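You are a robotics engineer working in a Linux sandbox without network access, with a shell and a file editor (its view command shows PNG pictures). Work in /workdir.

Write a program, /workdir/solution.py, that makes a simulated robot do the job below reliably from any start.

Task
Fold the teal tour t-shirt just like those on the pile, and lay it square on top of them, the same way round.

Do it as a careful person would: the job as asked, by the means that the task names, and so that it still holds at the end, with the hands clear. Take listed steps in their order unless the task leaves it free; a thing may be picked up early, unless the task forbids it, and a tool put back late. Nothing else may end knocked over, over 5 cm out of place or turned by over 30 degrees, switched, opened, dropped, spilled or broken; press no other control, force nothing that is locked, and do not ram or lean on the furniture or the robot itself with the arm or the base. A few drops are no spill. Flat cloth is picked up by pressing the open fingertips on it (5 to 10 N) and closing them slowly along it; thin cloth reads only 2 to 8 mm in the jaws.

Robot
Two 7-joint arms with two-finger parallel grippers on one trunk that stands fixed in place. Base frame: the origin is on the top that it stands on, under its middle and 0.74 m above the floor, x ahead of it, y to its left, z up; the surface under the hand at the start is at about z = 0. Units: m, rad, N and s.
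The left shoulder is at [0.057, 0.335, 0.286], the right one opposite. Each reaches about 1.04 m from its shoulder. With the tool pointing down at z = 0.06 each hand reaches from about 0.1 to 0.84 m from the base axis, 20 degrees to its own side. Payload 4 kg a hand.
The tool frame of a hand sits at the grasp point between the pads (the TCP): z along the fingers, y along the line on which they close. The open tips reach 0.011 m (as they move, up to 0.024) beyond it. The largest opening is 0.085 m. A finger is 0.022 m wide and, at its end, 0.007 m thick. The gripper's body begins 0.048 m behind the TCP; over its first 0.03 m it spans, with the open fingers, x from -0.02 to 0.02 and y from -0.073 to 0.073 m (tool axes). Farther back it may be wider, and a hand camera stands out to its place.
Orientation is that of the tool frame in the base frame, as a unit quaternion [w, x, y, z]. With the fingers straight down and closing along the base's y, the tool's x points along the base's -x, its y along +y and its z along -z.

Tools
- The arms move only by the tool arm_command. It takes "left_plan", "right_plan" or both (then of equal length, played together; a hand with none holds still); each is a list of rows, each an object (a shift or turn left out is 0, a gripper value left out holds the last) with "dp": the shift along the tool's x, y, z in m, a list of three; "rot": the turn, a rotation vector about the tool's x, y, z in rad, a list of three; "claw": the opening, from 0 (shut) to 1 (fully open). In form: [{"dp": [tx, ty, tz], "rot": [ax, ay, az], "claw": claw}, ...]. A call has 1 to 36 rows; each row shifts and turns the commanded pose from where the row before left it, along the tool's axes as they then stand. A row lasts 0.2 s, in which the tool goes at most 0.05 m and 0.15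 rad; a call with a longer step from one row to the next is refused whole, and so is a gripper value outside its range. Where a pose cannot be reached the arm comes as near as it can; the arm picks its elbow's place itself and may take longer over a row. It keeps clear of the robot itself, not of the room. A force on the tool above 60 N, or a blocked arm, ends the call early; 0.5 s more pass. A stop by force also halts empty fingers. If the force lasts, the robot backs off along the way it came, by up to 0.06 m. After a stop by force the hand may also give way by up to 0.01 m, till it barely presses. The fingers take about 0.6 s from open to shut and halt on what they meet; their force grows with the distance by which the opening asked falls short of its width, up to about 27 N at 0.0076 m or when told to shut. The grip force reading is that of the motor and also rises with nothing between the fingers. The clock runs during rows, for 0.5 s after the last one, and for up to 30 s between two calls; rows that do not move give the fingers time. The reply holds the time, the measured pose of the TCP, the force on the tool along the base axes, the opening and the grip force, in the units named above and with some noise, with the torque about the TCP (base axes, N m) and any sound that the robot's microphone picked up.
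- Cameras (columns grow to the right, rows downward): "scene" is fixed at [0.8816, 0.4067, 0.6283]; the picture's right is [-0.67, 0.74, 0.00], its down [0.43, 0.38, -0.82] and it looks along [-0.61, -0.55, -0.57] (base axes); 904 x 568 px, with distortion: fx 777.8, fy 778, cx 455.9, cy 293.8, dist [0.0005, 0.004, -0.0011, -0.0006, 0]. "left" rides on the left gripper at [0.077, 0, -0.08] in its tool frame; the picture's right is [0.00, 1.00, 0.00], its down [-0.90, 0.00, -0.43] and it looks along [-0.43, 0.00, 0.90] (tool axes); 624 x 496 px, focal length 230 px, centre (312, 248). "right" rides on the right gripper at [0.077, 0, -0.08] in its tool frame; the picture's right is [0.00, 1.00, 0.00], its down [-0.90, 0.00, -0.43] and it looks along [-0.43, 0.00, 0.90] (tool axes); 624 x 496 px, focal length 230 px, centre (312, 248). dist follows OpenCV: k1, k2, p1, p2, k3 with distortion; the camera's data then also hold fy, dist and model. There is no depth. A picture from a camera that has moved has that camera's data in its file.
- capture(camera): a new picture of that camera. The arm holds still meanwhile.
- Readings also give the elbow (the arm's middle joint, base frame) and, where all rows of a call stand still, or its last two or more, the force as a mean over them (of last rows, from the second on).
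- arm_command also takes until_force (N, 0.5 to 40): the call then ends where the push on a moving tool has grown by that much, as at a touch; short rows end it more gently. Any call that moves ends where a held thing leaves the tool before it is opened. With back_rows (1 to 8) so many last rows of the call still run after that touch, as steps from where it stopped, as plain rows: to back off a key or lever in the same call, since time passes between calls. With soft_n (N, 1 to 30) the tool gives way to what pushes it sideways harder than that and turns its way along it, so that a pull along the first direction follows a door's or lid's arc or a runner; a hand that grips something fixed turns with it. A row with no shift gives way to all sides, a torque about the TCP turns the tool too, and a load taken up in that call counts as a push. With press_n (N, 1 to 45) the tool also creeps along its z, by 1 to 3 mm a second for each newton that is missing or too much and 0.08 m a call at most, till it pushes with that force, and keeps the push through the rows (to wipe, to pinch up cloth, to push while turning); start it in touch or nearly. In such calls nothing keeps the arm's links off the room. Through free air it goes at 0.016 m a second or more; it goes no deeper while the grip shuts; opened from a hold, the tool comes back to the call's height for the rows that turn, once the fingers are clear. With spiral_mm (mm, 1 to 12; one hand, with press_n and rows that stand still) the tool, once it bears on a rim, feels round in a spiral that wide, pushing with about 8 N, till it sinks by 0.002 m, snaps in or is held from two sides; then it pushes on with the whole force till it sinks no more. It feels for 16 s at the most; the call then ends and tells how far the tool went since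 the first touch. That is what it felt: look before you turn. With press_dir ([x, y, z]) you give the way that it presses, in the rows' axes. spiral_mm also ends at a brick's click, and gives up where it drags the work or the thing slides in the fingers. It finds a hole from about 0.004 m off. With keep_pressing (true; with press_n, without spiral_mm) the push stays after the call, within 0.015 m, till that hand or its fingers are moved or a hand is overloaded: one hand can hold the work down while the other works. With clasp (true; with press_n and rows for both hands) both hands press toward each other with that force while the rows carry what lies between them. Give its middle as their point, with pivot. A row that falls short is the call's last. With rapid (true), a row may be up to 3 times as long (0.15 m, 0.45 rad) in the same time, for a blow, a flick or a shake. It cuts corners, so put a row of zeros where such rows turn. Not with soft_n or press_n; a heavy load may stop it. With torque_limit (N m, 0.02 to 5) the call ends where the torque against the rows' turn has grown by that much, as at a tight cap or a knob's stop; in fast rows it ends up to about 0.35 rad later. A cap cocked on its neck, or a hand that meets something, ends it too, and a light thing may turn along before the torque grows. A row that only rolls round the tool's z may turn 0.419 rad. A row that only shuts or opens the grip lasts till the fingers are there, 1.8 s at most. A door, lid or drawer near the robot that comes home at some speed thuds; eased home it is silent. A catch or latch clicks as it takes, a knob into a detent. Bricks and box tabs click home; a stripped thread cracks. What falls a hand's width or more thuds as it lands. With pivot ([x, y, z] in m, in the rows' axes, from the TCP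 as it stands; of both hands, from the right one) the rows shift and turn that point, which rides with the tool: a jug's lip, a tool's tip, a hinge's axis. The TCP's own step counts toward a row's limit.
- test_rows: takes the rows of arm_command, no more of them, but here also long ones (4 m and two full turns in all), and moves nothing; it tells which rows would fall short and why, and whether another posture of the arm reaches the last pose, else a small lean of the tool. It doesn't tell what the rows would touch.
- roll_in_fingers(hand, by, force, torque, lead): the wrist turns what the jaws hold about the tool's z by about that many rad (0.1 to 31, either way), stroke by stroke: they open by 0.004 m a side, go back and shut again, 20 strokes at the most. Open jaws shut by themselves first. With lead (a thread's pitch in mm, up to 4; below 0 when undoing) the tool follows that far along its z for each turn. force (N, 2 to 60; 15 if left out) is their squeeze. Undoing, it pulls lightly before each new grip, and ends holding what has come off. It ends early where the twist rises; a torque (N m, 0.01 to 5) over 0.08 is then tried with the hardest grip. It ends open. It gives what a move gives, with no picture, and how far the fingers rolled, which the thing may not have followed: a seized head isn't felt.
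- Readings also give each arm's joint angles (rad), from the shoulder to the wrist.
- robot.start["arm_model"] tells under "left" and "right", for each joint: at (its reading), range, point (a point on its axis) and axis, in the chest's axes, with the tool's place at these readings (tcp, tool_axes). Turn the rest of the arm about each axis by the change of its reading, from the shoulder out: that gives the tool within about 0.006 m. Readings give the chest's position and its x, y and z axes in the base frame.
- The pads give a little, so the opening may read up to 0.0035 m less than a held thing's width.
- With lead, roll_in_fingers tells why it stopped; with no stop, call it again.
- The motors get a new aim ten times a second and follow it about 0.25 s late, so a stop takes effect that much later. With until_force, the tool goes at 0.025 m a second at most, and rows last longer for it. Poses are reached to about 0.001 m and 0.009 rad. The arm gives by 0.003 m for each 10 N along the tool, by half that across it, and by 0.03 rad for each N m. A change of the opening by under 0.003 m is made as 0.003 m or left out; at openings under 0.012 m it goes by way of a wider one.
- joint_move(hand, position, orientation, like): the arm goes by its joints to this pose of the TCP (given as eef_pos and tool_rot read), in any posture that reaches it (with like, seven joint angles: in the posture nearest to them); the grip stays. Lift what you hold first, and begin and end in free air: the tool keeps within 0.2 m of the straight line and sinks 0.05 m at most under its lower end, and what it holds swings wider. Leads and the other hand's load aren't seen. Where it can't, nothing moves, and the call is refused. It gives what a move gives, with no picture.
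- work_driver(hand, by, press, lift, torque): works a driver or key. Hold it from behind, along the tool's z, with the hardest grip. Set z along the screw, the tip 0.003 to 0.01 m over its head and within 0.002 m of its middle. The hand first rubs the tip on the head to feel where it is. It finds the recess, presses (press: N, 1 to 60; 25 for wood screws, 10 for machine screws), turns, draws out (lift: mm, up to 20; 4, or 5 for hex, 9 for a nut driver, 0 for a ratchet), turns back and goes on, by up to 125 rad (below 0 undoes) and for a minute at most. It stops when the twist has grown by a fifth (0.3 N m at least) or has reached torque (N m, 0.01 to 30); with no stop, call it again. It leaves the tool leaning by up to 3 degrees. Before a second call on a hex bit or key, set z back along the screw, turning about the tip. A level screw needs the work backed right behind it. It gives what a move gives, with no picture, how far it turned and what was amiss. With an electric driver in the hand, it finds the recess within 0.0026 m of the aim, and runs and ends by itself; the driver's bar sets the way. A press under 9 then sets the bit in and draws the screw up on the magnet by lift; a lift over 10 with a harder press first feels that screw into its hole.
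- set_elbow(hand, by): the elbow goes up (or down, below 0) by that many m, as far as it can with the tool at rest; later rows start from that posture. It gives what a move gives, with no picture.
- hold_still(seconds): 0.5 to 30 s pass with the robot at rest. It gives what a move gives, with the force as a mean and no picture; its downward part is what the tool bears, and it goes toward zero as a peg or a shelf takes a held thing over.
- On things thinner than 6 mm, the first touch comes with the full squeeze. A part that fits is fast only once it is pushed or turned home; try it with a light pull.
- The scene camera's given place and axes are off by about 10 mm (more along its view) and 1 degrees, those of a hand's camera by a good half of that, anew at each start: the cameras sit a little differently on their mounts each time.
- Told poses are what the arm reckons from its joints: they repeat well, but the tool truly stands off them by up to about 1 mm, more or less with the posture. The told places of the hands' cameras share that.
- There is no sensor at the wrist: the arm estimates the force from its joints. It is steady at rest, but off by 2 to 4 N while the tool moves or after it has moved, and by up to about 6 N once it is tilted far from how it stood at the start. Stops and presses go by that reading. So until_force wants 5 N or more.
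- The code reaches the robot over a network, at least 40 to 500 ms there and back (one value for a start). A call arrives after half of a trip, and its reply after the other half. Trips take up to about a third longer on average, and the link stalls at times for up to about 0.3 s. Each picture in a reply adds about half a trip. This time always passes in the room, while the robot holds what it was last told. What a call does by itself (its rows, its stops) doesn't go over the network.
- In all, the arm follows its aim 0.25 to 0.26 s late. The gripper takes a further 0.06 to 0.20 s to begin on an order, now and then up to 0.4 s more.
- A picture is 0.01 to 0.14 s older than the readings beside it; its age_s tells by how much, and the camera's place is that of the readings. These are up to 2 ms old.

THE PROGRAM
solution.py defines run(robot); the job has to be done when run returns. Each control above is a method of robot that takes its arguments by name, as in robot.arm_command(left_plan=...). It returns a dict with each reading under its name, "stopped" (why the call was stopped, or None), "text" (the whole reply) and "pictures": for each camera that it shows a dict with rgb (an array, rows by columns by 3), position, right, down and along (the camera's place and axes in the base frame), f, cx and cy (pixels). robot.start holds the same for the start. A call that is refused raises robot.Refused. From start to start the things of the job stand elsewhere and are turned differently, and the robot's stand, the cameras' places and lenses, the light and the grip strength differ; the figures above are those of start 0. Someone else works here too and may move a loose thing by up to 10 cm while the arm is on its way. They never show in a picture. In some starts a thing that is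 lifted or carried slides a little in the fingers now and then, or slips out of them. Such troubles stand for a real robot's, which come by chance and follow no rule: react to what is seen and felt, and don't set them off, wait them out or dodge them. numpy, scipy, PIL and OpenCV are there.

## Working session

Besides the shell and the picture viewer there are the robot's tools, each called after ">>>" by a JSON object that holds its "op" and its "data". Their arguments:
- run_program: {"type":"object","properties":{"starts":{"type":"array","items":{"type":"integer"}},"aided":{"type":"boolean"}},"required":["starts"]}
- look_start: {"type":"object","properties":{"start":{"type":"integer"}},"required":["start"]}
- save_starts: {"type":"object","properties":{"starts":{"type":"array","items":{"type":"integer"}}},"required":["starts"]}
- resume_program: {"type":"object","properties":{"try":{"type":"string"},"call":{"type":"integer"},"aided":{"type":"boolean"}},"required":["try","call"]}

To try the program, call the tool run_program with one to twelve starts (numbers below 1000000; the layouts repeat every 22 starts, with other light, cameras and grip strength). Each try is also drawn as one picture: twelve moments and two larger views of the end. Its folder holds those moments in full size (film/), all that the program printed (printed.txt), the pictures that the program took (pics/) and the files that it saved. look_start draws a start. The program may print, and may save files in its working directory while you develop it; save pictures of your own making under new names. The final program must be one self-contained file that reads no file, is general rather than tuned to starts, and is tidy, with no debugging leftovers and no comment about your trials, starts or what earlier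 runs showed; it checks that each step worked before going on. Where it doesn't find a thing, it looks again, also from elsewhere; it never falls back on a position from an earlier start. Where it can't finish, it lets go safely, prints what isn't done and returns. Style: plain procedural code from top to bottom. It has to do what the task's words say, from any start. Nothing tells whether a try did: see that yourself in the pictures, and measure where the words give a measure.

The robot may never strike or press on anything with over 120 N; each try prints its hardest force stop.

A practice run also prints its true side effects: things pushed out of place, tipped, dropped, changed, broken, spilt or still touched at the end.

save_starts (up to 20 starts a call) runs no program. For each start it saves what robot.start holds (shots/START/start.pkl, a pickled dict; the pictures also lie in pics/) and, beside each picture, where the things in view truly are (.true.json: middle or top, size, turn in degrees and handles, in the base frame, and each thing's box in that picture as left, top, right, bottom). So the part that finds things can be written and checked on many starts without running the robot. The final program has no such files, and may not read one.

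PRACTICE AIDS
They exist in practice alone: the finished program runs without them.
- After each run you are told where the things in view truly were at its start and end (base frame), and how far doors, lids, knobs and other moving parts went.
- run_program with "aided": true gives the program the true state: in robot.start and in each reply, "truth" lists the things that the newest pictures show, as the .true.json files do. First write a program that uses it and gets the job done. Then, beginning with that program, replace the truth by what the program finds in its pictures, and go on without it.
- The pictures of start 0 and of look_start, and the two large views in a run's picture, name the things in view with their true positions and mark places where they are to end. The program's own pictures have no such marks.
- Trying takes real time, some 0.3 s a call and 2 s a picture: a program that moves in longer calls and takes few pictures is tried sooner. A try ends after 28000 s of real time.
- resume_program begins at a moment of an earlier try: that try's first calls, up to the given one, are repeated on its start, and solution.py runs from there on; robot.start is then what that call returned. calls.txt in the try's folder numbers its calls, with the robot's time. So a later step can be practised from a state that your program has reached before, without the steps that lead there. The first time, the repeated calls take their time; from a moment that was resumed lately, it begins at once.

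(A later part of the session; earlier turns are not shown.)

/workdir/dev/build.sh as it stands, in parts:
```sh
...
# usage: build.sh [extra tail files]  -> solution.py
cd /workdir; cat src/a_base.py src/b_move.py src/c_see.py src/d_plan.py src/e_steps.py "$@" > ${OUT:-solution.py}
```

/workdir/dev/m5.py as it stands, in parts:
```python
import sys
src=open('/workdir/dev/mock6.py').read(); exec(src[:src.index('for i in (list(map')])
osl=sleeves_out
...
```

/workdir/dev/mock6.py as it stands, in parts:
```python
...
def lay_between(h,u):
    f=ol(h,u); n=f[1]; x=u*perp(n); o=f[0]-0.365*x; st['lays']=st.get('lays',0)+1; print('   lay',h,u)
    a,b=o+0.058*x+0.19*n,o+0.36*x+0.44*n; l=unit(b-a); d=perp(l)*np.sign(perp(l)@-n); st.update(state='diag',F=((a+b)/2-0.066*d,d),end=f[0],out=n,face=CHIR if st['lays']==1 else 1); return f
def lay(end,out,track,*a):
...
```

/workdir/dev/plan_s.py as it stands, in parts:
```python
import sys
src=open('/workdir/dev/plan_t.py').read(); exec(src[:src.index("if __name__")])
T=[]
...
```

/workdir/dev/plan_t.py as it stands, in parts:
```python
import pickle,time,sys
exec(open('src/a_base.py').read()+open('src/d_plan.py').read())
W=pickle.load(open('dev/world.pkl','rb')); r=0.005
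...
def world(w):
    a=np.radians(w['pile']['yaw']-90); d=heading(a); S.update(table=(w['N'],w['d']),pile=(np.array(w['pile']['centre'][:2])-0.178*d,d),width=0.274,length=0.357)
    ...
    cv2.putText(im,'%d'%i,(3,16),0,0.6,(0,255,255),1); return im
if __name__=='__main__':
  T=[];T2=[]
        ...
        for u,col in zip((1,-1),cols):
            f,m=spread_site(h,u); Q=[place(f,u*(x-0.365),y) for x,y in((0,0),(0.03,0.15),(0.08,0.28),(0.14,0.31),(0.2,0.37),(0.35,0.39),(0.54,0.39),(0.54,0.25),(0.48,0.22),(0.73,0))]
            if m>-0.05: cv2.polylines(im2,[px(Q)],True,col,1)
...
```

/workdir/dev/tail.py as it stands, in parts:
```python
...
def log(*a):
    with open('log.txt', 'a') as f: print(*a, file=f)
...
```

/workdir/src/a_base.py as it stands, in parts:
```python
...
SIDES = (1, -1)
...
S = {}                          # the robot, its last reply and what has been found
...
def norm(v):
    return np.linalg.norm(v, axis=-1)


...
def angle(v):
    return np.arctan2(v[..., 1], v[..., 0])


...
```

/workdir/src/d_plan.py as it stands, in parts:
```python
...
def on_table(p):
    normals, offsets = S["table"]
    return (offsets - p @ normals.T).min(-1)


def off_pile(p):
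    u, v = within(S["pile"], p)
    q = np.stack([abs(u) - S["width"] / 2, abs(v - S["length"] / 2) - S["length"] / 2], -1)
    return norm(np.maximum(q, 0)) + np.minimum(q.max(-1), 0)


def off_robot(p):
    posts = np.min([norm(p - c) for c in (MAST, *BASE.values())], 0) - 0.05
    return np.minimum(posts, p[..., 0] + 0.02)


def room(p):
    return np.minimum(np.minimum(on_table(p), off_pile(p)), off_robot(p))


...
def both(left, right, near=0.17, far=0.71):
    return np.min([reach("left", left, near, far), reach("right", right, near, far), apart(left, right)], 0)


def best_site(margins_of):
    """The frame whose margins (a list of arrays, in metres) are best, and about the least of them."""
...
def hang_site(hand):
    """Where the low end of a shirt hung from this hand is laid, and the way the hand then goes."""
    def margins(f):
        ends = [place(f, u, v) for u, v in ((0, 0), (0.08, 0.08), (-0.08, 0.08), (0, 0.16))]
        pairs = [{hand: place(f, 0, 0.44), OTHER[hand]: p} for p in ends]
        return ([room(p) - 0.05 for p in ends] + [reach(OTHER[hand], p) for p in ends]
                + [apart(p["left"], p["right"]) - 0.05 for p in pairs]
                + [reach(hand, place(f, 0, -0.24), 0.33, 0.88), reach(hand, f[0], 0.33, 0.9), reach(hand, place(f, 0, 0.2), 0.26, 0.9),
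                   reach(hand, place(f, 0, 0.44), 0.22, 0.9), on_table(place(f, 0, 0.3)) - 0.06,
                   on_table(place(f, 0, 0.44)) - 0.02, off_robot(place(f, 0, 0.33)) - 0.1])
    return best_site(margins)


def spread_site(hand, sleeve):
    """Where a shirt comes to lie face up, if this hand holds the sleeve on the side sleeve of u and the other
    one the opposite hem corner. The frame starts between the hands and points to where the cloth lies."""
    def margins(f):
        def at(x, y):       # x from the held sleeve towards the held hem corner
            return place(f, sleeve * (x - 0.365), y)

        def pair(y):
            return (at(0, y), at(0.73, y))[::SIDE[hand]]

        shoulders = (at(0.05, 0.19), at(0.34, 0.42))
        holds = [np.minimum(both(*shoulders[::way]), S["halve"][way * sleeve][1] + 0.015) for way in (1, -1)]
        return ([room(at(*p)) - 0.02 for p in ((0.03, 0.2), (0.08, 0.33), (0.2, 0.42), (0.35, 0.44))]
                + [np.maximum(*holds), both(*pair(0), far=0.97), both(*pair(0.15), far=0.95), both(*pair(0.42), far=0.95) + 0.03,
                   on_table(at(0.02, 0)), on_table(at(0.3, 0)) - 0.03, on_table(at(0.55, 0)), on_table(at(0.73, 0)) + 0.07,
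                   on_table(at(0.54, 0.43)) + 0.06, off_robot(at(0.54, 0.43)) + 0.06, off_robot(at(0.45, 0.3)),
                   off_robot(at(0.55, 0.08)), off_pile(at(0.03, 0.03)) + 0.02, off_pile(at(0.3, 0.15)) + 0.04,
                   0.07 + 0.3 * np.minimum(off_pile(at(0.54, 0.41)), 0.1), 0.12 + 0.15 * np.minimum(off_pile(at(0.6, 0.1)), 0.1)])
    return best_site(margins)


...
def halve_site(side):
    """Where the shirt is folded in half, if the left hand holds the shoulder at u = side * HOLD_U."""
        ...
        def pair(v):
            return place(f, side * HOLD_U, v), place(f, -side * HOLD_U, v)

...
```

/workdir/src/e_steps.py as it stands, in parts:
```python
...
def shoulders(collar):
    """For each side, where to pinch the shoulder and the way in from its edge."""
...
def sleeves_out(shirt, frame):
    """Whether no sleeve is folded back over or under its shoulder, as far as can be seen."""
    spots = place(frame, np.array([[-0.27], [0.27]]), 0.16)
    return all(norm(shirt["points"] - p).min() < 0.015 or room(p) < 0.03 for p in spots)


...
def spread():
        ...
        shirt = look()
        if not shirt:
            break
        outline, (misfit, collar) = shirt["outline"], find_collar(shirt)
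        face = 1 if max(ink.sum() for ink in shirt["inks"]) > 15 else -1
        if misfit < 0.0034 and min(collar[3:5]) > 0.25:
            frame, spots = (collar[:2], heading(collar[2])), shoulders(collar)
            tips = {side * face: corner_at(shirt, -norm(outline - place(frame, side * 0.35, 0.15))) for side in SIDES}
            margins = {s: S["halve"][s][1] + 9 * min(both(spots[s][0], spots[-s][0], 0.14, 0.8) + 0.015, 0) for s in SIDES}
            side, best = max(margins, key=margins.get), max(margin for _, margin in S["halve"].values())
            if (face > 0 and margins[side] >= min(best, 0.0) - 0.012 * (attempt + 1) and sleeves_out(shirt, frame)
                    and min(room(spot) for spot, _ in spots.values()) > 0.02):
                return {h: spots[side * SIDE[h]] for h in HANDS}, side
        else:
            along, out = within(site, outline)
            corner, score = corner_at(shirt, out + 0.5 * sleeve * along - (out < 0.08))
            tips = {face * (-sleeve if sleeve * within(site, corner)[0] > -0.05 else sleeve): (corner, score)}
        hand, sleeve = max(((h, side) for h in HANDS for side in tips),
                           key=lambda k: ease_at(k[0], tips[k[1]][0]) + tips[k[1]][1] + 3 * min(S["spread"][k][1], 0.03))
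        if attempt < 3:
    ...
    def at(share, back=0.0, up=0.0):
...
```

```bash
cd /workdir && python3 - <<'EOF'
s=open('src/d_plan.py').read()
a,b=s.index('        shoulders = (at(0.05, 0.19)'),s.index('    return best_site(margins)\n\n\ndef shortfall')
s=s[:a]+'''        shoulders = (at(0.05, 0.13), at(0.32, 0.39))
        holds = [both(*shoulders[::way]) + min(0, side_margin(way * sleeve) + 0.005) for way in SIDES]
        return ([room(at(*p)) - 0.02 for p in ((0.03, 0.14), (0.09, 0.27), (0.2, 0.37), (0.33, 0.41))]
                + [np.maximum(*holds), both(*pair(0), far=0.97), both(*pair(0.15), far=0.95), both(*pair(0.42), far=0.95) + 0.03,
                   on_table(at(0.02, 0)), on_table(at(0.3, 0)) - 0.03, on_table(at(0.55, 0)), on_table(at(0.73, 0)) + 0.07,
                   on_table(at(0.5, 0.43)) + 0.06, off_robot(at(0.5, 0.43)) + 0.06, off_robot(at(0.45, 0.3)),
                   off_robot(at(0.55, 0.08)), off_pile(at(0.03, 0.03)) + 0.02, off_pile(at(0.3, 0.15)) + 0.04,
                   0.07 + 0.3 * np.minimum(off_pile(at(0.5, 0.41)), 0.1), 0.12 + 0.15 * np.minimum(off_pile(at(0.6, 0.1)), 0.1)])
'''+s[b:]
s=s.replace('''def spread_site(hand, sleeve):''','''def side_margin(side):
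    """Below 0 by as much as the site for halving is tighter on this side than it has to be."""
    return min(0, S["halve"][side][1] - min(0, max(margin for _, margin in S["halve"].values())))


def spread_site(hand, sleeve):''')
open('src/d_plan.py','w').write(s)
s=open('src/e_steps.py').read()
a='''            margins = {s: S["halve"][s][1] + 9 * min(both(spots[s][0], spots[-s][0], 0.14, 0.8) + 0.015, 0) for s in SIDES}
            side, best = max(margins, key=margins.get), max(margin for _, margin in S["halve"].values())
            if (face > 0 and margins[side] >= min(best, 0.0) - 0.012 * (attempt + 1) and sleeves_out(shirt, frame)
'''
assert a in s
s=s.replace(a,'''            margins = {s: side_margin(s) + 9 * min(both(spots[s][0], spots[-s][0], 0.14, 0.8) + 0.015, 0) for s in SIDES}
            side = max(SIDES, key=lambda s: (margins[s], S["halve"][s][1]))
            if (face > 0 and margins[side] >= -0.012 * (attempt + 1) and sleeves_out(shirt, frame)
''')
open('src/e_steps.py','w').write(s)
s=open('dev/mock6.py').read()
s=s.replace('a,b=o+0.058*x+0.19*n,o+0.36*x+0.44*n','a,b=o+0.035*x+0.135*n,o+0.32*x+0.40*n')
open('dev/mock6.py','w').write(s)
s=open('dev/plan_t.py').read()
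s=s.replace('((0,0),(0.03,0.15),(0.08,0.28),(0.14,0.31),(0.2,0.37),(0.35,0.39),(0.54,0.39),(0.54,0.25),(0.48,0.22),(0.73,0))','((0,0),(0.03,0.13),(0.09,0.25),(0.15,0.29),(0.2,0.35),(0.32,0.39),(0.5,0.42),(0.52,0.27),(0.47,0.22),(0.73,0))')
open('dev/plan_t.py','w').write(s)
EOF
(python3 dev/mock6.py 2 5 8 11 14 13 15; CHIR=-1 python3 dev/mock6.py 2 5 8 11 14) 2>&1 | cut -c1-180 > /tmp/mock.txt & cd /workdir; python3 dev/plan_t.py; wait; cat /tmp/mock.txt
```

```text
0 | half +1 0.026 74 | half -1 0.037 136 | hang l 0.068 | l+1 0.064 | l-1 0.043 | hang r 0.078 | r+1 0.017 | r-1 0.045 | t 1.7
1 | half +1 0.028 59 | half -1 0.043 136 | hang l 0.070 | l+1 0.067 | l-1 0.042 | hang r 0.078 | r+1 0.017 | r-1 0.044 | t 1.7
2 | half +1 -0.030 32 | half -1 -0.036 130 | hang l 0.001 | l+1 -0.000 | l-1 -0.003 | hang r 0.049 | r+1 -0.033 | r-1 -0.002 | t 1.5
3 | half +1 0.032 80 | half -1 0.027 177 | hang l 0.059 | l+1 0.013 | l-1 0.009 | hang r 0.056 | r+1 0.054 | r-1 0.016 | t 1.6
4 | half +1 0.043 62 | half -1 0.053 143 | hang l 0.076 | l+1 0.085 | l-1 0.049 | hang r 0.079 | r+1 0.037 | r-1 0.062 | t 1.8
5 | half +1 -0.015 -12 | half -1 -0.005 135 | hang l 0.002 | l+1 -0.000 | l-1 0.024 | hang r 0.039 | r+1 -0.013 | r-1 -0.002 | t 1.3
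6 | half +1 0.051 74 | half -1 0.035 170 | hang l 0.078 | l+1 0.039 | l-1 0.035 | hang r 0.077 | r+1 0.083 | r-1 0.051 | t 1.7
7 | half +1 0.010 74 | half -1 0.022 132 | hang l 0.059 | l+1 0.055 | l-1 0.053 | hang r 0.078 | r+1 0.005 | r-1 0.042 | t 1.6
8 | half +1 -0.030 32 | half -1 -0.022 160 | hang l 0.021 | l+1 -0.001 | l-1 -0.009 | hang r 0.056 | r+1 -0.030 | r-1 -0.006 | t 1.3
9 | half +1 0.032 77 | half -1 0.027 177 | hang l 0.065 | l+1 0.014 | l-1 0.009 | hang r 0.062 | r+1 0.055 | r-1 0.016 | t 1.5
10 | half +1 0.011 40 | half -1 0.016 134 | hang l 0.059 | l+1 0.054 | l-1 0.025 | hang r 0.073 | r+1 0.016 | r-1 0.021 | t 1.5
11 | half +1 -0.016 90 | half -1 -0.008 -173 | hang l 0.033 | l+1 0.015 | l-1 -0.002 | hang r 0.023 | r+1 0.003 | r-1 0.008 | t 1.4
12 | half +1 0.051 74 | half -1 0.035 170 | hang l 0.074 | l+1 0.038 | l-1 0.032 | hang r 0.072 | r+1 0.079 | r-1 0.044 | t 1.5
13 | half +1 -0.008 22 | half -1 0.008 160 | hang l 0.045 | l+1 0.024 | l-1 0.018 | hang r 0.073 | r+1 -0.021 | r-1 0.011 | t 1.4
14 | half +1 -0.044 0 | half -1 -0.045 -170 | hang l -0.014 | l+1 -0.026 | l-1 -0.016 | hang r 0.035 | r+1 -0.046 | r-1 -0.022 | t 1.2
15 | half +1 -0.034 45 | half -1 -0.002 130 | hang l 0.002 | l+1 0.018 | l-1 0.042 | hang r 0.039 | r+1 -0.006 | r-1 -0.007 | t 1.2
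16 | half +1 0.006 29 | half -1 0.017 135 | hang l 0.056 | l+1 0.047 | l-1 0.033 | hang r 0.075 | r+1 -0.005 | r-1 0.029 | t 1.5
17 | half +1 -0.011 50 | half -1 0.015 146 | hang l 0.035 | l+1 0.018 | l-1 0.047 | hang r 0.069 | r+1 -0.010 | r-1 0.028 | t 1.4
18 | half +1 0.033 44 | half -1 0.045 137 | hang l 0.070 | l+1 0.068 | l-1 0.035 | hang r 0.078 | r+1 0.017 | r-1 0.048 | t 1.6
19 | half +1 0.051 76 | half -1 0.035 170 | hang l 0.073 | l+1 0.040 | l-1 0.021 | hang r 0.071 | r+1 0.081 | r-1 0.039 | t 1.6
20 | half +1 -0.012 -7 | half -1 0.010 147 | hang l 0.035 | l+1 0.046 | l-1 0.072 | hang r 0.069 | r+1 0.003 | r-1 0.030 | t 1.5
21 | half +1 0.069 70 | half -1 0.056 145 | hang l 0.070 | l+1 0.088 | l-1 0.099 | hang r 0.079 | r+1 0.031 | r-1 0.067 | t 1.8
===== 2
   clipped by 0.034 lay_between
   lay left 1
   halve side 1 t 160
   clipped by 0.041 halve
The shirt lies folded on the pile.
   t 269
===== 5
   !!!!  {'left': array([0., 0.]), 'right': array([0., 0.])} gap 0.31 low 0.65 post 0.09
        in sweep<glide<lay<lay [[0.1, -0.17, 0.52], [0.0, -0.89, 0.52]] 
   !!!!  {'left': array([0., 0.]), 'right': array([0., 0.])} gap 0.26 low 0.40 post 0.10
        in sweep<lay<lay<lay_between [[0.56, -0.23, 0.09], [0.47, -0.96, 0.09]] 
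   !!!!  {'left': array([0.005, 0.018]), 'right': array([0.004, 0.014])} gap 0.45 low 0.39 post 0.28
        in let_go<lay_between<lay_between<spread [[0.59, -0.23, 0.18], [0.49, -0.96, 0.18]] 
   lay left 1
   halve side 1 t 162
   !!!!  {'left': array([0., 0.]), 'right': array([0.   , 0.001])} gap 0.15 low 0.62 post 0.09
        in sweep<glide<lay<lay [[0.11, -0.16, 0.65], [0.03, -0.54, 0.65]] 
   !!!!  {'left': array([0., 0.]), 'right': array([0., 0.])} gap 0.15 low 0.34 post 0.10
        in sweep<lay<lay<halve [[0.22, -0.14, 0.04], [0.14, -0.53, 0.04]] 
   clipped by 0.043 halve
   !!!!  {'left': array([0., 0.]), 'right': array([0., 0.])} gap 0.11 low 0.40 post 0.25
        in pinch<lift_line<stack [[0.46, -0.25, 0.09], [0.22, -0.2, 0.09]] 
   !!!!  {'left': array([0., 0.]), 'right': array([0., 0.])} gap 0.11 low 0.33 post 0.25
        in pinch<lift_line<stack [[0.46, -0.25, 0.02], [0.22, -0.2, 0.03]] 
   !!!!  {'left': array([0., 0.]), 'right': array([0.   , 0.001])} gap 0.12 low 0.34 post 0.19
        in sweep<glide<lift_line<stack [[0.4, -0.48, 0.59], [0.2, -0.48, 0.6]] 
   clipped by 0.029 stack
The shirt lies folded on the pile.
   t 270
===== 8
   !!!!  {'left': array([0.009, 0.03 ]), 'right': array([0., 0.])} gap 0.57 low 0.39 post 0.32
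        in let_go<lay_between<lay_between<spread [[0.69, -0.02, 0.18], [0.45, -0.72, 0.18]] 
   lay left 1
   halve side 1 t 158
   clipped by 0.040 halve
The shirt lies folded on the pile.
   t 262
===== 11
   lay left 1
   halve side 1 t 162
   clipped by 0.094 halve
The shirt lies folded on the pile.
   t 263
===== 14
   lay left 1
   clipped by 0.049 lay_between
   !!!!  {'left': array([0.008, 0.026]), 'right': array([0., 0.])} gap 0.57 low 0.37 post 0.32
        in let_go<lay_between<lay_between<spread [[0.78, -0.12, 0.18], [0.34, -0.71, 0.18]] 
   lay right -1
   halve side 1 t 232
   clipped by 0.068 halve
The shirt lies folded on the pile.
   t 342
===== 13
   !!!!  {'left': array([0.009, 0.03 ]), 'right': array([0., 0.])} gap 0.58 low 0.39 post 0.33
        in let_go<lay_between<lay_between<spread [[0.71, -0.02, 0.18], [0.47, -0.71, 0.18]] 
   lay left 1
   halve side 1 t 158
   clipped by 0.018 halve
The shirt lies folded on the pile.
   t 258
===== 15
   !!!!  {'left': array([0., 0.]), 'right': array([0., 0.])} gap 0.29 low 0.65 post 0.10
        in sweep<glide<lay<lay [[0.11, -0.18, 0.52], [0.21, -0.9, 0.52]] 
   !!!!  {'left': array([0.001, 0.004]), 'right': array([0.004, 0.013])} gap 0.47 low 0.39 post 0.30
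        in let_go<lay_between<lay_between<spread [[0.61, -0.11, 0.18], [0.7, -0.83, 0.18]] 
   lay left 1
   !!!!  {'left': array([0., 0.]), 'right': array([0.003, 0.011])} gap 0.32 low 0.60 post 0.22
        in lay_between<lay_between<spread [[0.32, -0.14, 0.57], [0.41, -0.87, 0.57]] 
   !!!!  {'left': array([0.001, 0.004]), 'right': array([0.004, 0.013])} gap 0.46 low 0.39 post 0.30
        in let_go<lay_between<lay_between<spread [[0.61, -0.11, 0.18], [0.7, -0.83, 0.18]] 
   lay left 1
   !!!!  {'left': array([0.001, 0.004]), 'right': array([0.004, 0.013])} gap 0.48 low 0.39 post 0.30
        in let_go<lay_between<lay_between<spread [[0.61, -0.11, 0.18], [0.7, -0.83, 0.18]] 
   lay left 1
   halve side 1 t 285
   !!!!  {'left': array([0.   , 0.001]), 'right': array([0.   , 0.001])} gap 0.21 low 0.64 post 0.07
        in sweep<glide<lay<lay [[0.07, -0.14, 0.65], [0.34, -0.42, 0.65]] 
   !!!!  {'left': array([0., 0.]), 'right': array([0., 0.])} gap 0.20 low 0.35 post 0.07
        in sweep<lay<lay<halve [[0.17, -0.1, 0.04], [0.45, -0.37, 0.04]] 
   clipped by 0.014 stack
The shirt lies folded on the pile.
   t 448
===== 2
   clipped by 0.034 lay_between
   lay left 1
   clipped by 0.040 lay_between
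   !!!!  {'left': array([0.007, 0.024]), 'right': array([0., 0.])} gap 0.57 low 0.37 post 0.32
        in let_go<lay_between<lay_between<spread [[0.79, -0.13, 0.18], [0.38, -0.74, 0.18]] 
   lay right -1
   halve side 1 t 230
   !!!!  {'left': array([0., 0.]), 'right': array([0., 0.])} gap 0.29 low 0.33 post 0.09
        in sweep<lay<lay<halve [[0.09, 0.15, 0.04], [0.29, -0.17, 0.05]] 
   clipped by 0.041 halve
   !!!!  {'left': array([0., 0.]), 'right': array([0., 0.])} gap 0.30 low 0.33 post 0.09
        in let_go<halve<halve [[0.07, 0.14, 0.12], [0.28, -0.18, 0.14]] 
The shirt lies folded on the pile.
   t 332
===== 5
   !!!!  {'left': array([0., 0.]), 'right': array([0., 0.])} gap 0.31 low 0.65 post 0.09
        in sweep<glide<lay<lay [[0.1, -0.17, 0.52], [0.0, -0.89, 0.52]] 
   !!!!  {'left': array([0., 0.]), 'right': array([0., 0.])} gap 0.26 low 0.40 post 0.10
        in sweep<lay<lay<lay_between [[0.56, -0.23, 0.09], [0.47, -0.96, 0.09]] 
   !!!!  {'left': array([0.005, 0.018]), 'right': array([0.004, 0.014])} gap 0.45 low 0.39 post 0.28
        in let_go<lay_between<lay_between<spread [[0.59, -0.23, 0.18], [0.49, -0.96, 0.18]] 
   lay left 1
   !!!!  {'left': array([0., 0.]), 'right': array([0., 0.])} gap 0.42 low 0.39 post 0.10
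        in let_go<lay_between<lay_between<spread [[0.04, 0.17, 0.18], [-0.02, -0.56, 0.18]] 
   lay right 1
   halve side -1 t 232
   clipped by 0.036 halve
   clipped by 0.029 stack
The shirt lies folded on the pile.
   t 338
===== 8
   !!!!  {'left': array([0.009, 0.03 ]), 'right': array([0., 0.])} gap 0.57 low 0.39 post 0.32
        in let_go<lay_between<lay_between<spread [[0.69, -0.02, 0.18], [0.45, -0.72, 0.18]] 
   lay left 1
   clipped by 0.017 lay_between
   lay right 1
   clipped by 0.040 lay_between
   !!!!  {'left': array([0.008, 0.027]), 'right': array([0., 0.])} gap 0.59 low 0.38 post 0.32
        in let_go<lay_between<lay_between<spread [[0.77, -0.08, 0.18], [0.39, -0.71, 0.18]] 
   lay right -1
   halve side 1 t 296
   !!!!  {'left': array([0., 0.]), 'right': array([0., 0.])} gap 0.29 low 0.33 post 0.09
        in sweep<lay<lay<halve [[0.09, 0.16, 0.04], [0.29, -0.17, 0.04]] 
   clipped by 0.040 halve
   !!!!  {'left': array([0., 0.]), 'right': array([0., 0.])} gap 0.30 low 0.33 post 0.09
        in let_go<halve<halve [[0.07, 0.15, 0.12], [0.28, -0.18, 0.13]] 
The shirt lies folded on the pile.
   t 399
===== 11
   lay left 1
   lay left -1
   halve side -1 t 232
   !!!!  {'left': array([0., 0.]), 'right': array([0., 0.])} gap 0.33 low 0.35 post 0.07
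        in sweep<glide<lift_line<halve [[0.07, -0.03, 0.7], [0.29, -0.35, 0.7]] 
   !!!!  {'left': array([0.   , 0.001]), 'right': array([0., 0.])} gap 0.36 low 0.67 post 0.07
        in sweep<glide<lay<lay [[0.53, 0.5, 0.65], [0.56, 0.1, 0.65]] 
The shirt lies folded on the pile.
   t 339
===== 14
   lay left 1
   !!!!  {'left': array([0., 0.]), 'right': array([0., 0.])} gap 0.41 low 0.41 post 0.08
        in let_go<lay_between<lay_between<spread [[0.04, 0.08, 0.18], [0.38, -0.57, 0.18]] 
   lay right 1
   lay left -1
   lay left -1
The shirt is not folded neatly on the pile: the collar does not come to lie open
   t 374
```

View /workdir/pics/s2.png

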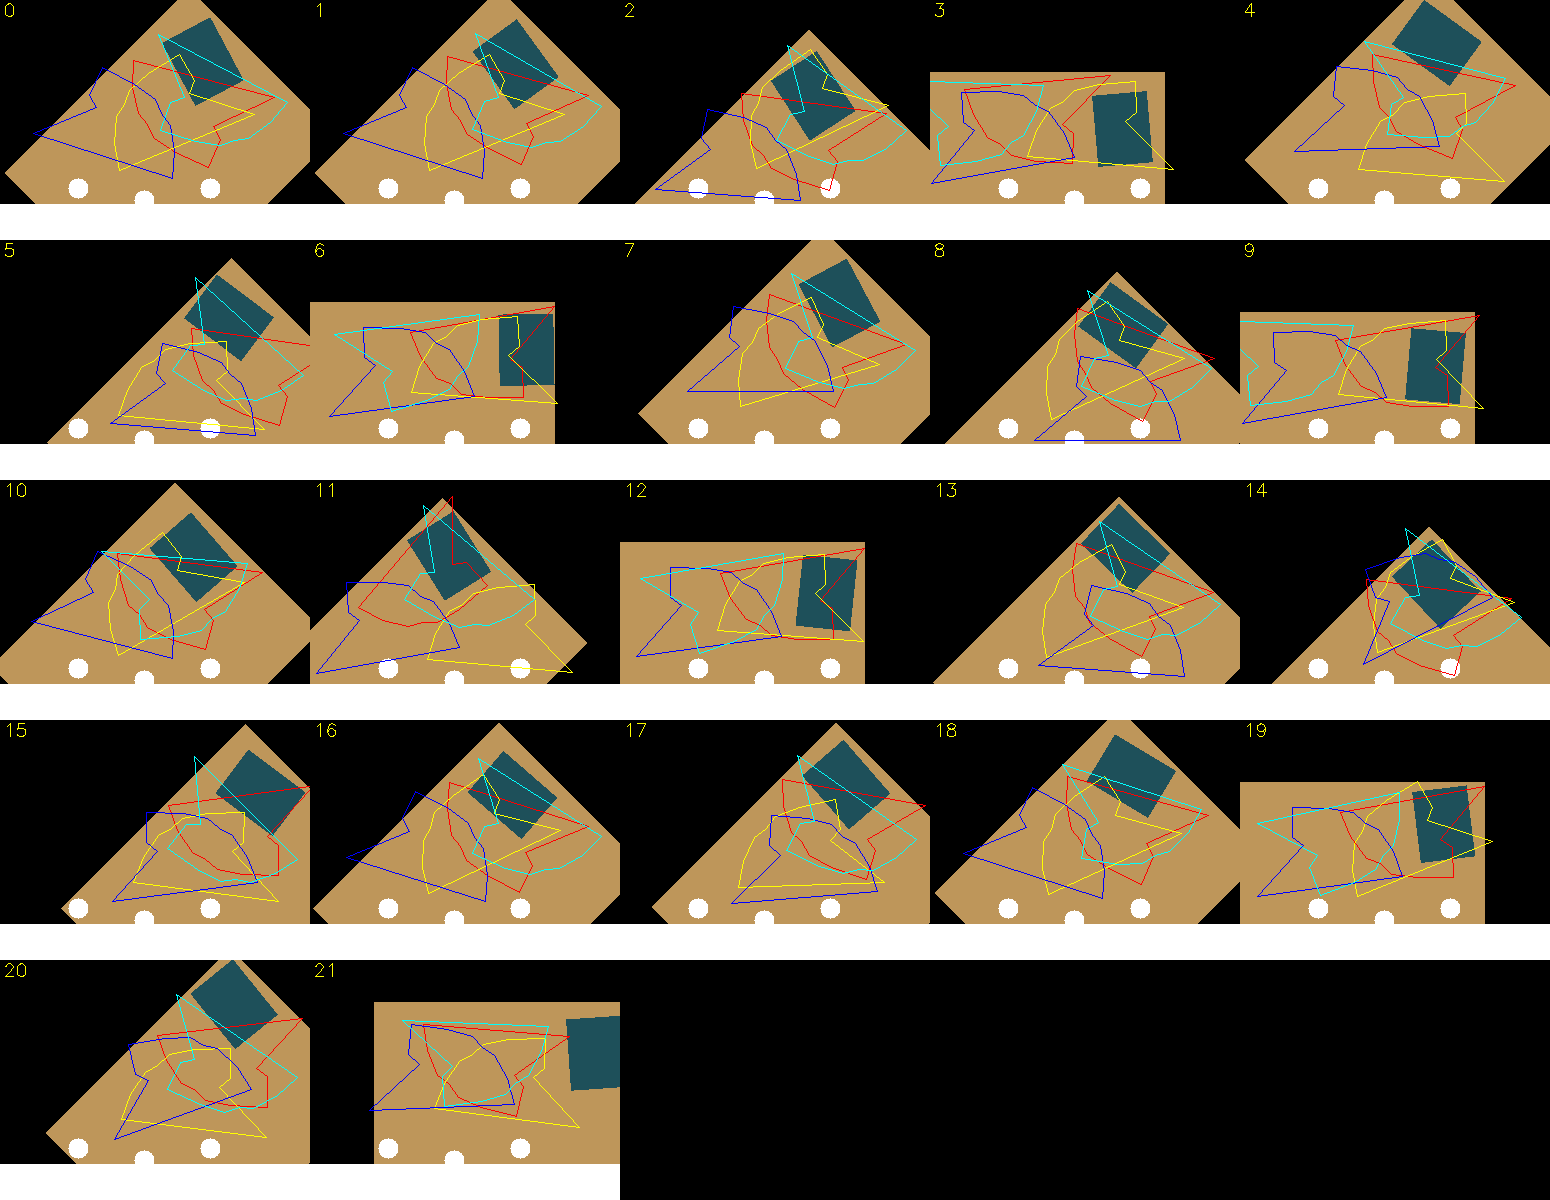

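```bash
cd /workdir && cat dev/kin.py | head -90; cat > dev/plan_h.py <<'EOF'
import sys
src=open('/workdir/dev/plan_t.py').read(); exec(src[:src.index("if __name__")])
ob=best_site
def best_site(fn):
    f,m=ob(fn); M=np.array(fn((f[0][None],f[1][None])))[:,0]; print('     ',' '.join('%d:%.3f'%(k,M[k]) for k in M.argsort()[:7])); return f,m
for i in map(int,sys.argv[1:]):
    world(W[i]); S['halve']={}
    for k in SIDES: f,m=S['halve'][k]=halve_site(k); print(i,k,'%.3f'%m,np.round(f[0],2),int(np.degrees(angle(f[1]))))
EOF
python3 dev/plan_h.py 2 5 8 11 14 15 13
```

```text
import numpy as np, pickle
from scipy.spatial.transform import Rotation as Rot
def skew(a): return np.array([[0,-a[2],a[1]],[a[2],0,-a[0]],[-a[1],a[0],0]])
class Arm:
    def __init__(s,m,chest):
        s.q0=np.array(m['at']); s.lim=np.array(m['range']); s.P=np.array(m['point'])+chest
        s.A=np.array(m['axis'],float); s.A/=np.linalg.norm(s.A,axis=1)[:,None]
        s.K=[skew(a) for a in s.A]; s.K2=[k@k for k in s.K]
        s.tcp=np.array(m['tcp'])+chest; s.R0=Rot.from_matrix(np.array(m['tool_axes']).T).as_matrix(); s.q=s.q0.copy()
    def fk(s,q):
        R=np.eye(3); t=np.zeros(3); P=np.zeros((7,3)); A=np.zeros((7,3))
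        for i in range(7):
            P[i]=R@s.P[i]+t; A[i]=R@s.A[i]; d=q[i]-s.q0[i]
            R=R@(np.eye(3)+np.sin(d)*s.K[i]+(1-np.cos(d))*s.K2[i]); t=P[i]-R@s.P[i]
        return R@s.tcp+t,R@s.R0,P,A
    def ik(s,p,R,q,it=12):
        q=q.copy()
        for k in range(it):
            t,Q,P,A=s.fk(q); E=R@Q.T
            w=Rot.from_matrix(E).as_rotvec(); e=np.r_[p-t,0.3*w]
            if np.abs(e).max()<2e-4 and k>0: break
            J=np.vstack([np.cross(A,t-P).T,0.3*A.T])
            m=np.minimum(q-s.lim[:,0],s.lim[:,1]-q); mid=s.lim.mean(1)
            Ji=J.T@np.linalg.inv(J@J.T+1e-4*np.eye(6)); dq=Ji@e
            W=np.where((dq*(q-mid)>0),np.clip(m/0.15,0.001,1),1); Jw=J*W
            Ji=W[:,None]*(Jw.T@np.linalg.inv(Jw@Jw.T+1e-4*np.eye(6))); dq=Ji@e
            if k==0:
                g=-0.05*np.sign(q-mid)*np.clip(0.5-m,0,1); g[2]+=-0.02*np.sin(q[2]); dq+=g-Ji@(J@g)
            q=np.clip(q+dq*min(1,0.25/(np.abs(dq).max()+1e-9)),s.lim[:,0],s.lim[:,1])
        t,Q,P,A=s.fk(q)
        return q,np.linalg.norm(p-t),Rot.from_matrix(R@Q.T).magnitude()
def segd(a,b,c,d):
    t=np.linspace(0,1,9)[:,None]; return np.linalg.norm((a+(b-a)*t)[:,None]-(c+(d-c)*t)[None],axis=2).min()
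class Mock:
    class Refused(Exception): pass
    def __init__(s,i):
        import json
        s.start=pickle.load(open(f'/workdir/shots/{i}/start.pkl','rb')); s.t=0
        s.arm={h:Arm(s.start['arm_model'][h],np.array(s.start['chest position'])) for h in ('left','right')}
        s.truth=[t for c in ('right','left','scene') for t in json.load(open(f'/workdir/shots/{i}/pics/000_{c}.true.json'))['things']]
        s.start['truth']=s.truth; s.gap={'left':.085,'right':.085}
    def reply(s):
        r={'time':round(s.t,1),'stopped':None,'text':'','pictures':{},'truth':s.truth}
        for h,a in s.arm.items():
            p,R,P,A=a.fk(a.q); q=Rot.from_matrix(R).as_quat()
            r.update({h+'_eef_pos':[round(float(v),4) for v in p],h+'_tool_rot':[q[3],q[0],q[1],q[2]],h+'_finger_gap':s.gap[h],h+'_contact_force':[0,0,0],h+'_joint angles':[round(float(v),2) for v in a.q],h+'_elbow':list(P[3])})
        return r
    def arm_command(s,left_plan=None,right_plan=None,rapid=False,**kw):
        plans={h:p for h,p in (('left',left_plan),('right',right_plan)) if p}; n=len(list(plans.values())[0]); assert n<=36
        cur={h:s.arm[h].fk(s.arm[h].q)[:2] for h in plans}; worst={h:(0,0) for h in plans}; gap=9; low=9; post=9
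        for i in range(n):
            for h in plans:
                row=plans[h][i]; dp=np.array(row.get('dp',[0,0,0])); w=np.array(row.get('rot',[0,0,0])); k=3 if rapid else 1
                assert np.linalg.norm(dp)<=0.05*k and np.linalg.norm(w)<=0.15*k,(dp,w)
                p,R=cur[h]; cur[h]=(p+R@dp,R@Rot.from_rotvec(w).as_matrix())
                a=s.arm[h]; a.q,e,f=a.ik(*cur[h],a.q); worst[h]=(max(worst[h][0],e),max(worst[h][1],f))
                if 'claw' in row: s.gap[h]=max(0.006,0.085*row['claw'])
            L=[]
            for h,a in s.arm.items():
                p,R,P,A=a.fk(a.q); L.append([P[1],P[3],P[5],p-0.08*R[:,2]]); low=min(low,P[3][2],P[5][2])
                post=min(post,*[segd(L[-1][j],L[-1][j+1],np.zeros(3),np.array([0,0,1.2])) for j in range(3)])
            gap=min(gap,*[segd(L[0][j],L[0][j+1],L[1][k],L[1][k+1]) for j in range(3) for k in range(3)])
        s.t+=0.2*n+0.8
        if max(w[0] for w in worst.values())>0.003 or max(w[1] for w in worst.values())>0.03 or gap<0.13 or low<0.07 or post<0.1: s.flag=True; print('   !!!! ',{h:np.round(w,3) for h,w in worst.items()},'gap %.2f low %.2f post %.2f'%(gap,low,post))
        return s.reply()
    def capture(s,camera):
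        s.t+=0.3; return {'pictures':{camera:s.start['pictures'][camera]},'truth':s.truth}
    def hold_still(s,seconds): s.t+=seconds+0.3; return s.reply()
    def joint_move(s,hand,position,orientation,like=None):
        a=s.arm[hand]; o=orientation; R=Rot.from_quat([o[1],o[2],o[3],o[0]]).as_matrix()
        q,e,f=a.ik(np.array(position),R,np.clip(np.array(like),a.lim[:,0],a.lim[:,1]),40)
        if e>0.003 or f>0.03: print('   !!!! refused',hand,np.round(position,2),e,f); raise s.Refused('no')
        s.t+=2+np.abs(q-a.q).max()/0.4; a.q=q; return s.reply()
      3:-0.020 0:-0.013 4:-0.005 1:-0.004 10:0.016 7:0.021 13:0.046
2 1 -0.030 [ 0.12 -0.05] 32
      5:-0.027 8:-0.019 22:-0.010 11:-0.002 21:0.002 16:0.003 7:0.008
2 -1 -0.036 [ 0.51 -0.12] 130
      3:-0.004 0:-0.000 13:0.008 11:0.015 16:0.018 1:0.044 4:0.045
5 1 -0.015 [ 0.11 -0.32] -12
      5:0.006 0:0.020 20:0.022 21:0.023 22:0.024 14:0.030 15:0.036
5 -1 -0.005 [ 0.52 -0.28] 135
      3:-0.020 0:-0.014 1:-0.006 4:-0.005 10:0.015 13:0.045 8:0.054
8 1 -0.030 [ 0.12 -0.04] 32
      5:-0.012 8:-0.003 14:-0.001 7:0.012 0:0.020 20:0.021 2:0.024
8 -1 -0.022 [ 0.52 -0.05] 160
      5:-0.001 7:0.005 0:0.006 4:0.007 14:0.012 18:0.014 16:0.031
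11 1 -0.016 [0.34 0.09] 90
      5:-0.003 14:0.008 7:0.029 0:0.030 13:0.046 2:0.076 20:0.078
11 -1 -0.008 [0.51 0.36] -173
      4:-0.033 3:-0.032 0:-0.021 1:-0.005 11:-0.003 22:0.010 16:0.018
14 1 -0.044 [ 0.03 -0.  ] 0
      5:-0.039 14:-0.026 0:-0.023 7:0.002 13:0.020 2:0.045 8:0.047
14 -1 -0.045 [0.42 0.08] -170
      3:-0.025 20:-0.016 1:-0.011 16:0.007 13:0.008 10:0.009 21:0.017
15 1 -0.034 [ 0.25 -0.29] 45
      11:0.013 5:0.013 22:0.022 0:0.023 21:0.034 16:0.034 8:0.044
15 -1 -0.002 [ 0.51 -0.32] 130
      1:0.004 3:0.005 22:0.020 0:0.021 10:0.025 16:0.045 19:0.070
13 1 -0.008 [ 0.2  -0.08] 22
      5:0.019 0:0.024 14:0.033 8:0.036 7:0.040 20:0.054 2:0.060
13 -1 0.008 [ 0.55 -0.06] 160
```

```bash
cd /workdir && cat > dev/moves.py <<'EOF'
import sys,glob,re,numpy as np
for d in sorted(glob.glob(sys.argv[1]),key=lambda d:int(d.split('start')[-1])):
    try: L=[l for l in open(d+'/log.txt') if not l.startswith('     Q')]
    except: continue
    last=None; st=''
    for i,l in enumerate(L):
        if l.startswith('=='): st=l.split()[1]
        m=re.match(r'\s+PILE \[(.*)\] (\S+)',l)
        if m:
            p=np.array(eval(m.group(1)))
            if last is not None and np.linalg.norm(p-last[0])>0.004: print(d[5:],st,np.round(p-last[0],3),float(m.group(2))-last[1],'|',L[i-1][:60].strip(),'|',L[min(i+1,len(L)-1)][:60].strip())
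            last=p,float(m.group(2))
EOF
python3 dev/moves.py 'runs/01[0-8]_*'
```

```text
017_start7 slide [-0.014  0.048  0.   ] -5.0 | 26 slide_pile<real_run /8 w63 t 62.5  | l [0.25, 0.66, 0.45] | 27 slide_pile<real_run /13 w69 t 65.7  | l [0.25, 0.66, 0.45
017_start7 slide [ 0.028 -0.047  0.   ] 4.0 | 36 slide_pile<withdraw /8 w101 t 83.6  | l [0.25, 0.66, 0.45 | 37 slide_pile<withdraw /13 w140 t 86.8  | l [0.25, 0.66, 0.4
017_start15 slide [-0.078  0.074  0.   ] -6.0 | 26 slide_pile<real_run /9 w72 t 78.3  | l [0.25, 0.66, 0.45] | 27 slide_pile<real_run /13 w93 t 81.9  | l [0.25, 0.66, 0.45
017_start15 slide [ 0.006 -0.003  0.   ] -1.0 | 27 slide_pile<real_run /13 w93 t 81.9  | l [0.25, 0.66, 0.45 | 28 slide_pile<real_run /7 w111 t 84.4  | l [0.25, 0.66, 0.45
017_start15 slide [ 0.073 -0.072  0.   ] -1.0 | 36 slide_pile<withdraw /9 w142 t 104.7  | l [0.25, 0.66, 0.4 | 37 slide_pile<withdraw /13 w175 t 108.3  | l [0.25, 0.66, 0.
017_start17 slide [-0.022  0.039  0.   ] -4.0 | 26 slide_pile<real_run /9 w71 t 72.1  | l [0.25, 0.66, 0.45] | 27 slide_pile<real_run /13 w77 t 75.6  | l [0.25, 0.66, 0.45
017_start17 slide [ 0.028 -0.036  0.   ] -1.0 | 36 slide_pile<withdraw /9 w108 t 95.3  | l [0.25, 0.66, 0.45 | 37 slide_pile<withdraw /13 w150 t 98.6  | l [0.25, 0.66, 0.4
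017_start20 slide [-0.075  0.133  0.   ] -9.0 | 26 slide_pile<real_run /9 w63 t 61.4  | l [0.25, 0.66, 0.45] | 27 slide_pile<real_run /24 w92 t 66.8  | l [0.25, 0.66, 0.45
017_start20 slide [ 0.091 -0.137  0.   ] 6.0 | 36 slide_pile<withdraw /9 w131 t 84.6  | l [0.25, 0.66, 0.45 | 37 slide_pile<withdraw /24 w200 t 90.0  | l [0.25, 0.66, 0.4
017_start21 slide [-0.016  0.269  0.   ] -5.0 | 26 slide_pile<real_run /9 w68 t 70.8  | l [0.25, 0.66, 0.45] | 27 slide_pile<real_run /24 w109 t 76.3  | l [0.25, 0.66, 0.4
017_start21 slide [ 0.001 -0.004  0.   ] 0.0 | ERR [0.0, 0.011] | 28 slide_pile<real_run /7 w126 t 78.4  | l [0.25, 0.66, 0.45
017_start21 slide [-0.02  -0.278 -0.002] -3.0 | 36 slide_pile<withdraw /9 w155 t 93.0  | l [0.25, 0.66, 0.45 | 37 slide_pile<withdraw /24 w223 t 98.5  | l [0.25, 0.66, 0.4
015_start44 lay_between [ 0.004 -0.002  0.   ] 1.0 | 50 glide<lay /7 w793 t 128.6  | l [0.587, 0.35, 0.502] F[-2, | 51 lay<lay_between /18 w844 t 132.9  | l [0.898, 0.007, 0.00
015_start44 lay_between [ 0.013 -0.004  0.   ] 3.0 | 75 glide<lay /7 w1328 t 203.7  | l [0.602, 0.361, 0.5] F[-3, | 76 lay<lay_between /18 w1386 t 208.1  | l [0.91, 0.015, 0.01
015_start54 lay_between [0.01 0.   0.  ] 1.0 | 50 glide<lay /7 w778 t 140.3  | l [0.214, 0.195, 0.5] F[0, - | 51 lay<lay_between /17 w826 t 144.4  | l [0.665, 0.113, 0.01
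015_start54 halve [ 0.003 -0.007  0.   ] 2.0 | 64 lay<halve /22 w1129 t 190.0  | l [0.184, 0.055, 0.013] F[ | 65 let_go<lay /7 w1146 t 192.6  | l [0.175, 0.037, 0.102] F[
015_start60 lay_between [ 0.008 -0.013  0.   ] -3.0 | 72 glide<lay /8 w1264 t 187.1  | l [0.61, 0.327, 0.501] F[-2 | 73 lay<lay_between /18 w1314 t 191.4  | l [0.904, -0.024, 0.
018_start92 slide [-0.03   0.032  0.   ] 0.0 | 99 slide_pile<stack /9 w2538 t 315.7  | l [0.25, 0.66, 0.45] | 100 slide_pile<stack /13 w2544 t 319.2  | l [0.25, 0.66, 0.4
018_start92 pick_up [-0.025  0.007  0.   ] 2.0 | 129 pinch<take /2 w3064 t 395.9  | l [0.25, 0.66, 0.451] F[1 | 130 pinch<take /13 w3189 t 399.3  | l [0.249, 0.66, 0.451] F
018_start92 pick_up [-0.005  0.002  0.   ] 1.0 | 130 pinch<take /13 w3189 t 399.3  | l [0.249, 0.66, 0.451] F | 131 pinch<take /2 w3222 t 400.5  | l [0.25, 0.66, 0.451] F[1
018_start95 slide [-0.029  0.065  0.   ] 2.0 | 119 slide_pile<stack /9 w2937 t 348.6  | l [0.25, 0.66, 0.45 | 120 slide_pile<stack /11 w2945 t 351.5  | l [0.25, 0.66, 0.4
018_start98 lay_between [ 0.008 -0.002  0.   ] 2.0 | 50 glide<lay /7 w1096 t 127.8  | l [0.181, 0.172, 0.5] F[1, | 51 lay<lay_between /17 w1165 t 131.8  | l [0.636, 0.123, 0.0
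018_start103 slide [-0.096  0.086  0.   ] -1.0 | 100 slide_pile<stack /9 w2788 t 294.0  | l [0.25, 0.66, 0.45 | 101 slide_pile<stack /20 w2801 t 298.6  | l [0.25, 0.66, 0.4
018_start108 slide [-0.09   0.153  0.   ] -5.0 | 101 slide_pile<stack /9 w2417 t 312.9  | l [0.25, 0.66, 0.45 | 102 slide_pile<stack /20 w2427 t 317.8  | l [0.25, 0.66, 0.4
018_start108 slide [ 0.005 -0.005  0.   ] 1.0 | ERR [0.0, 0.011] | 103 slide_pile<stack /7 w2431 t 320.6  | l [0.25, 0.66, 0.45
```

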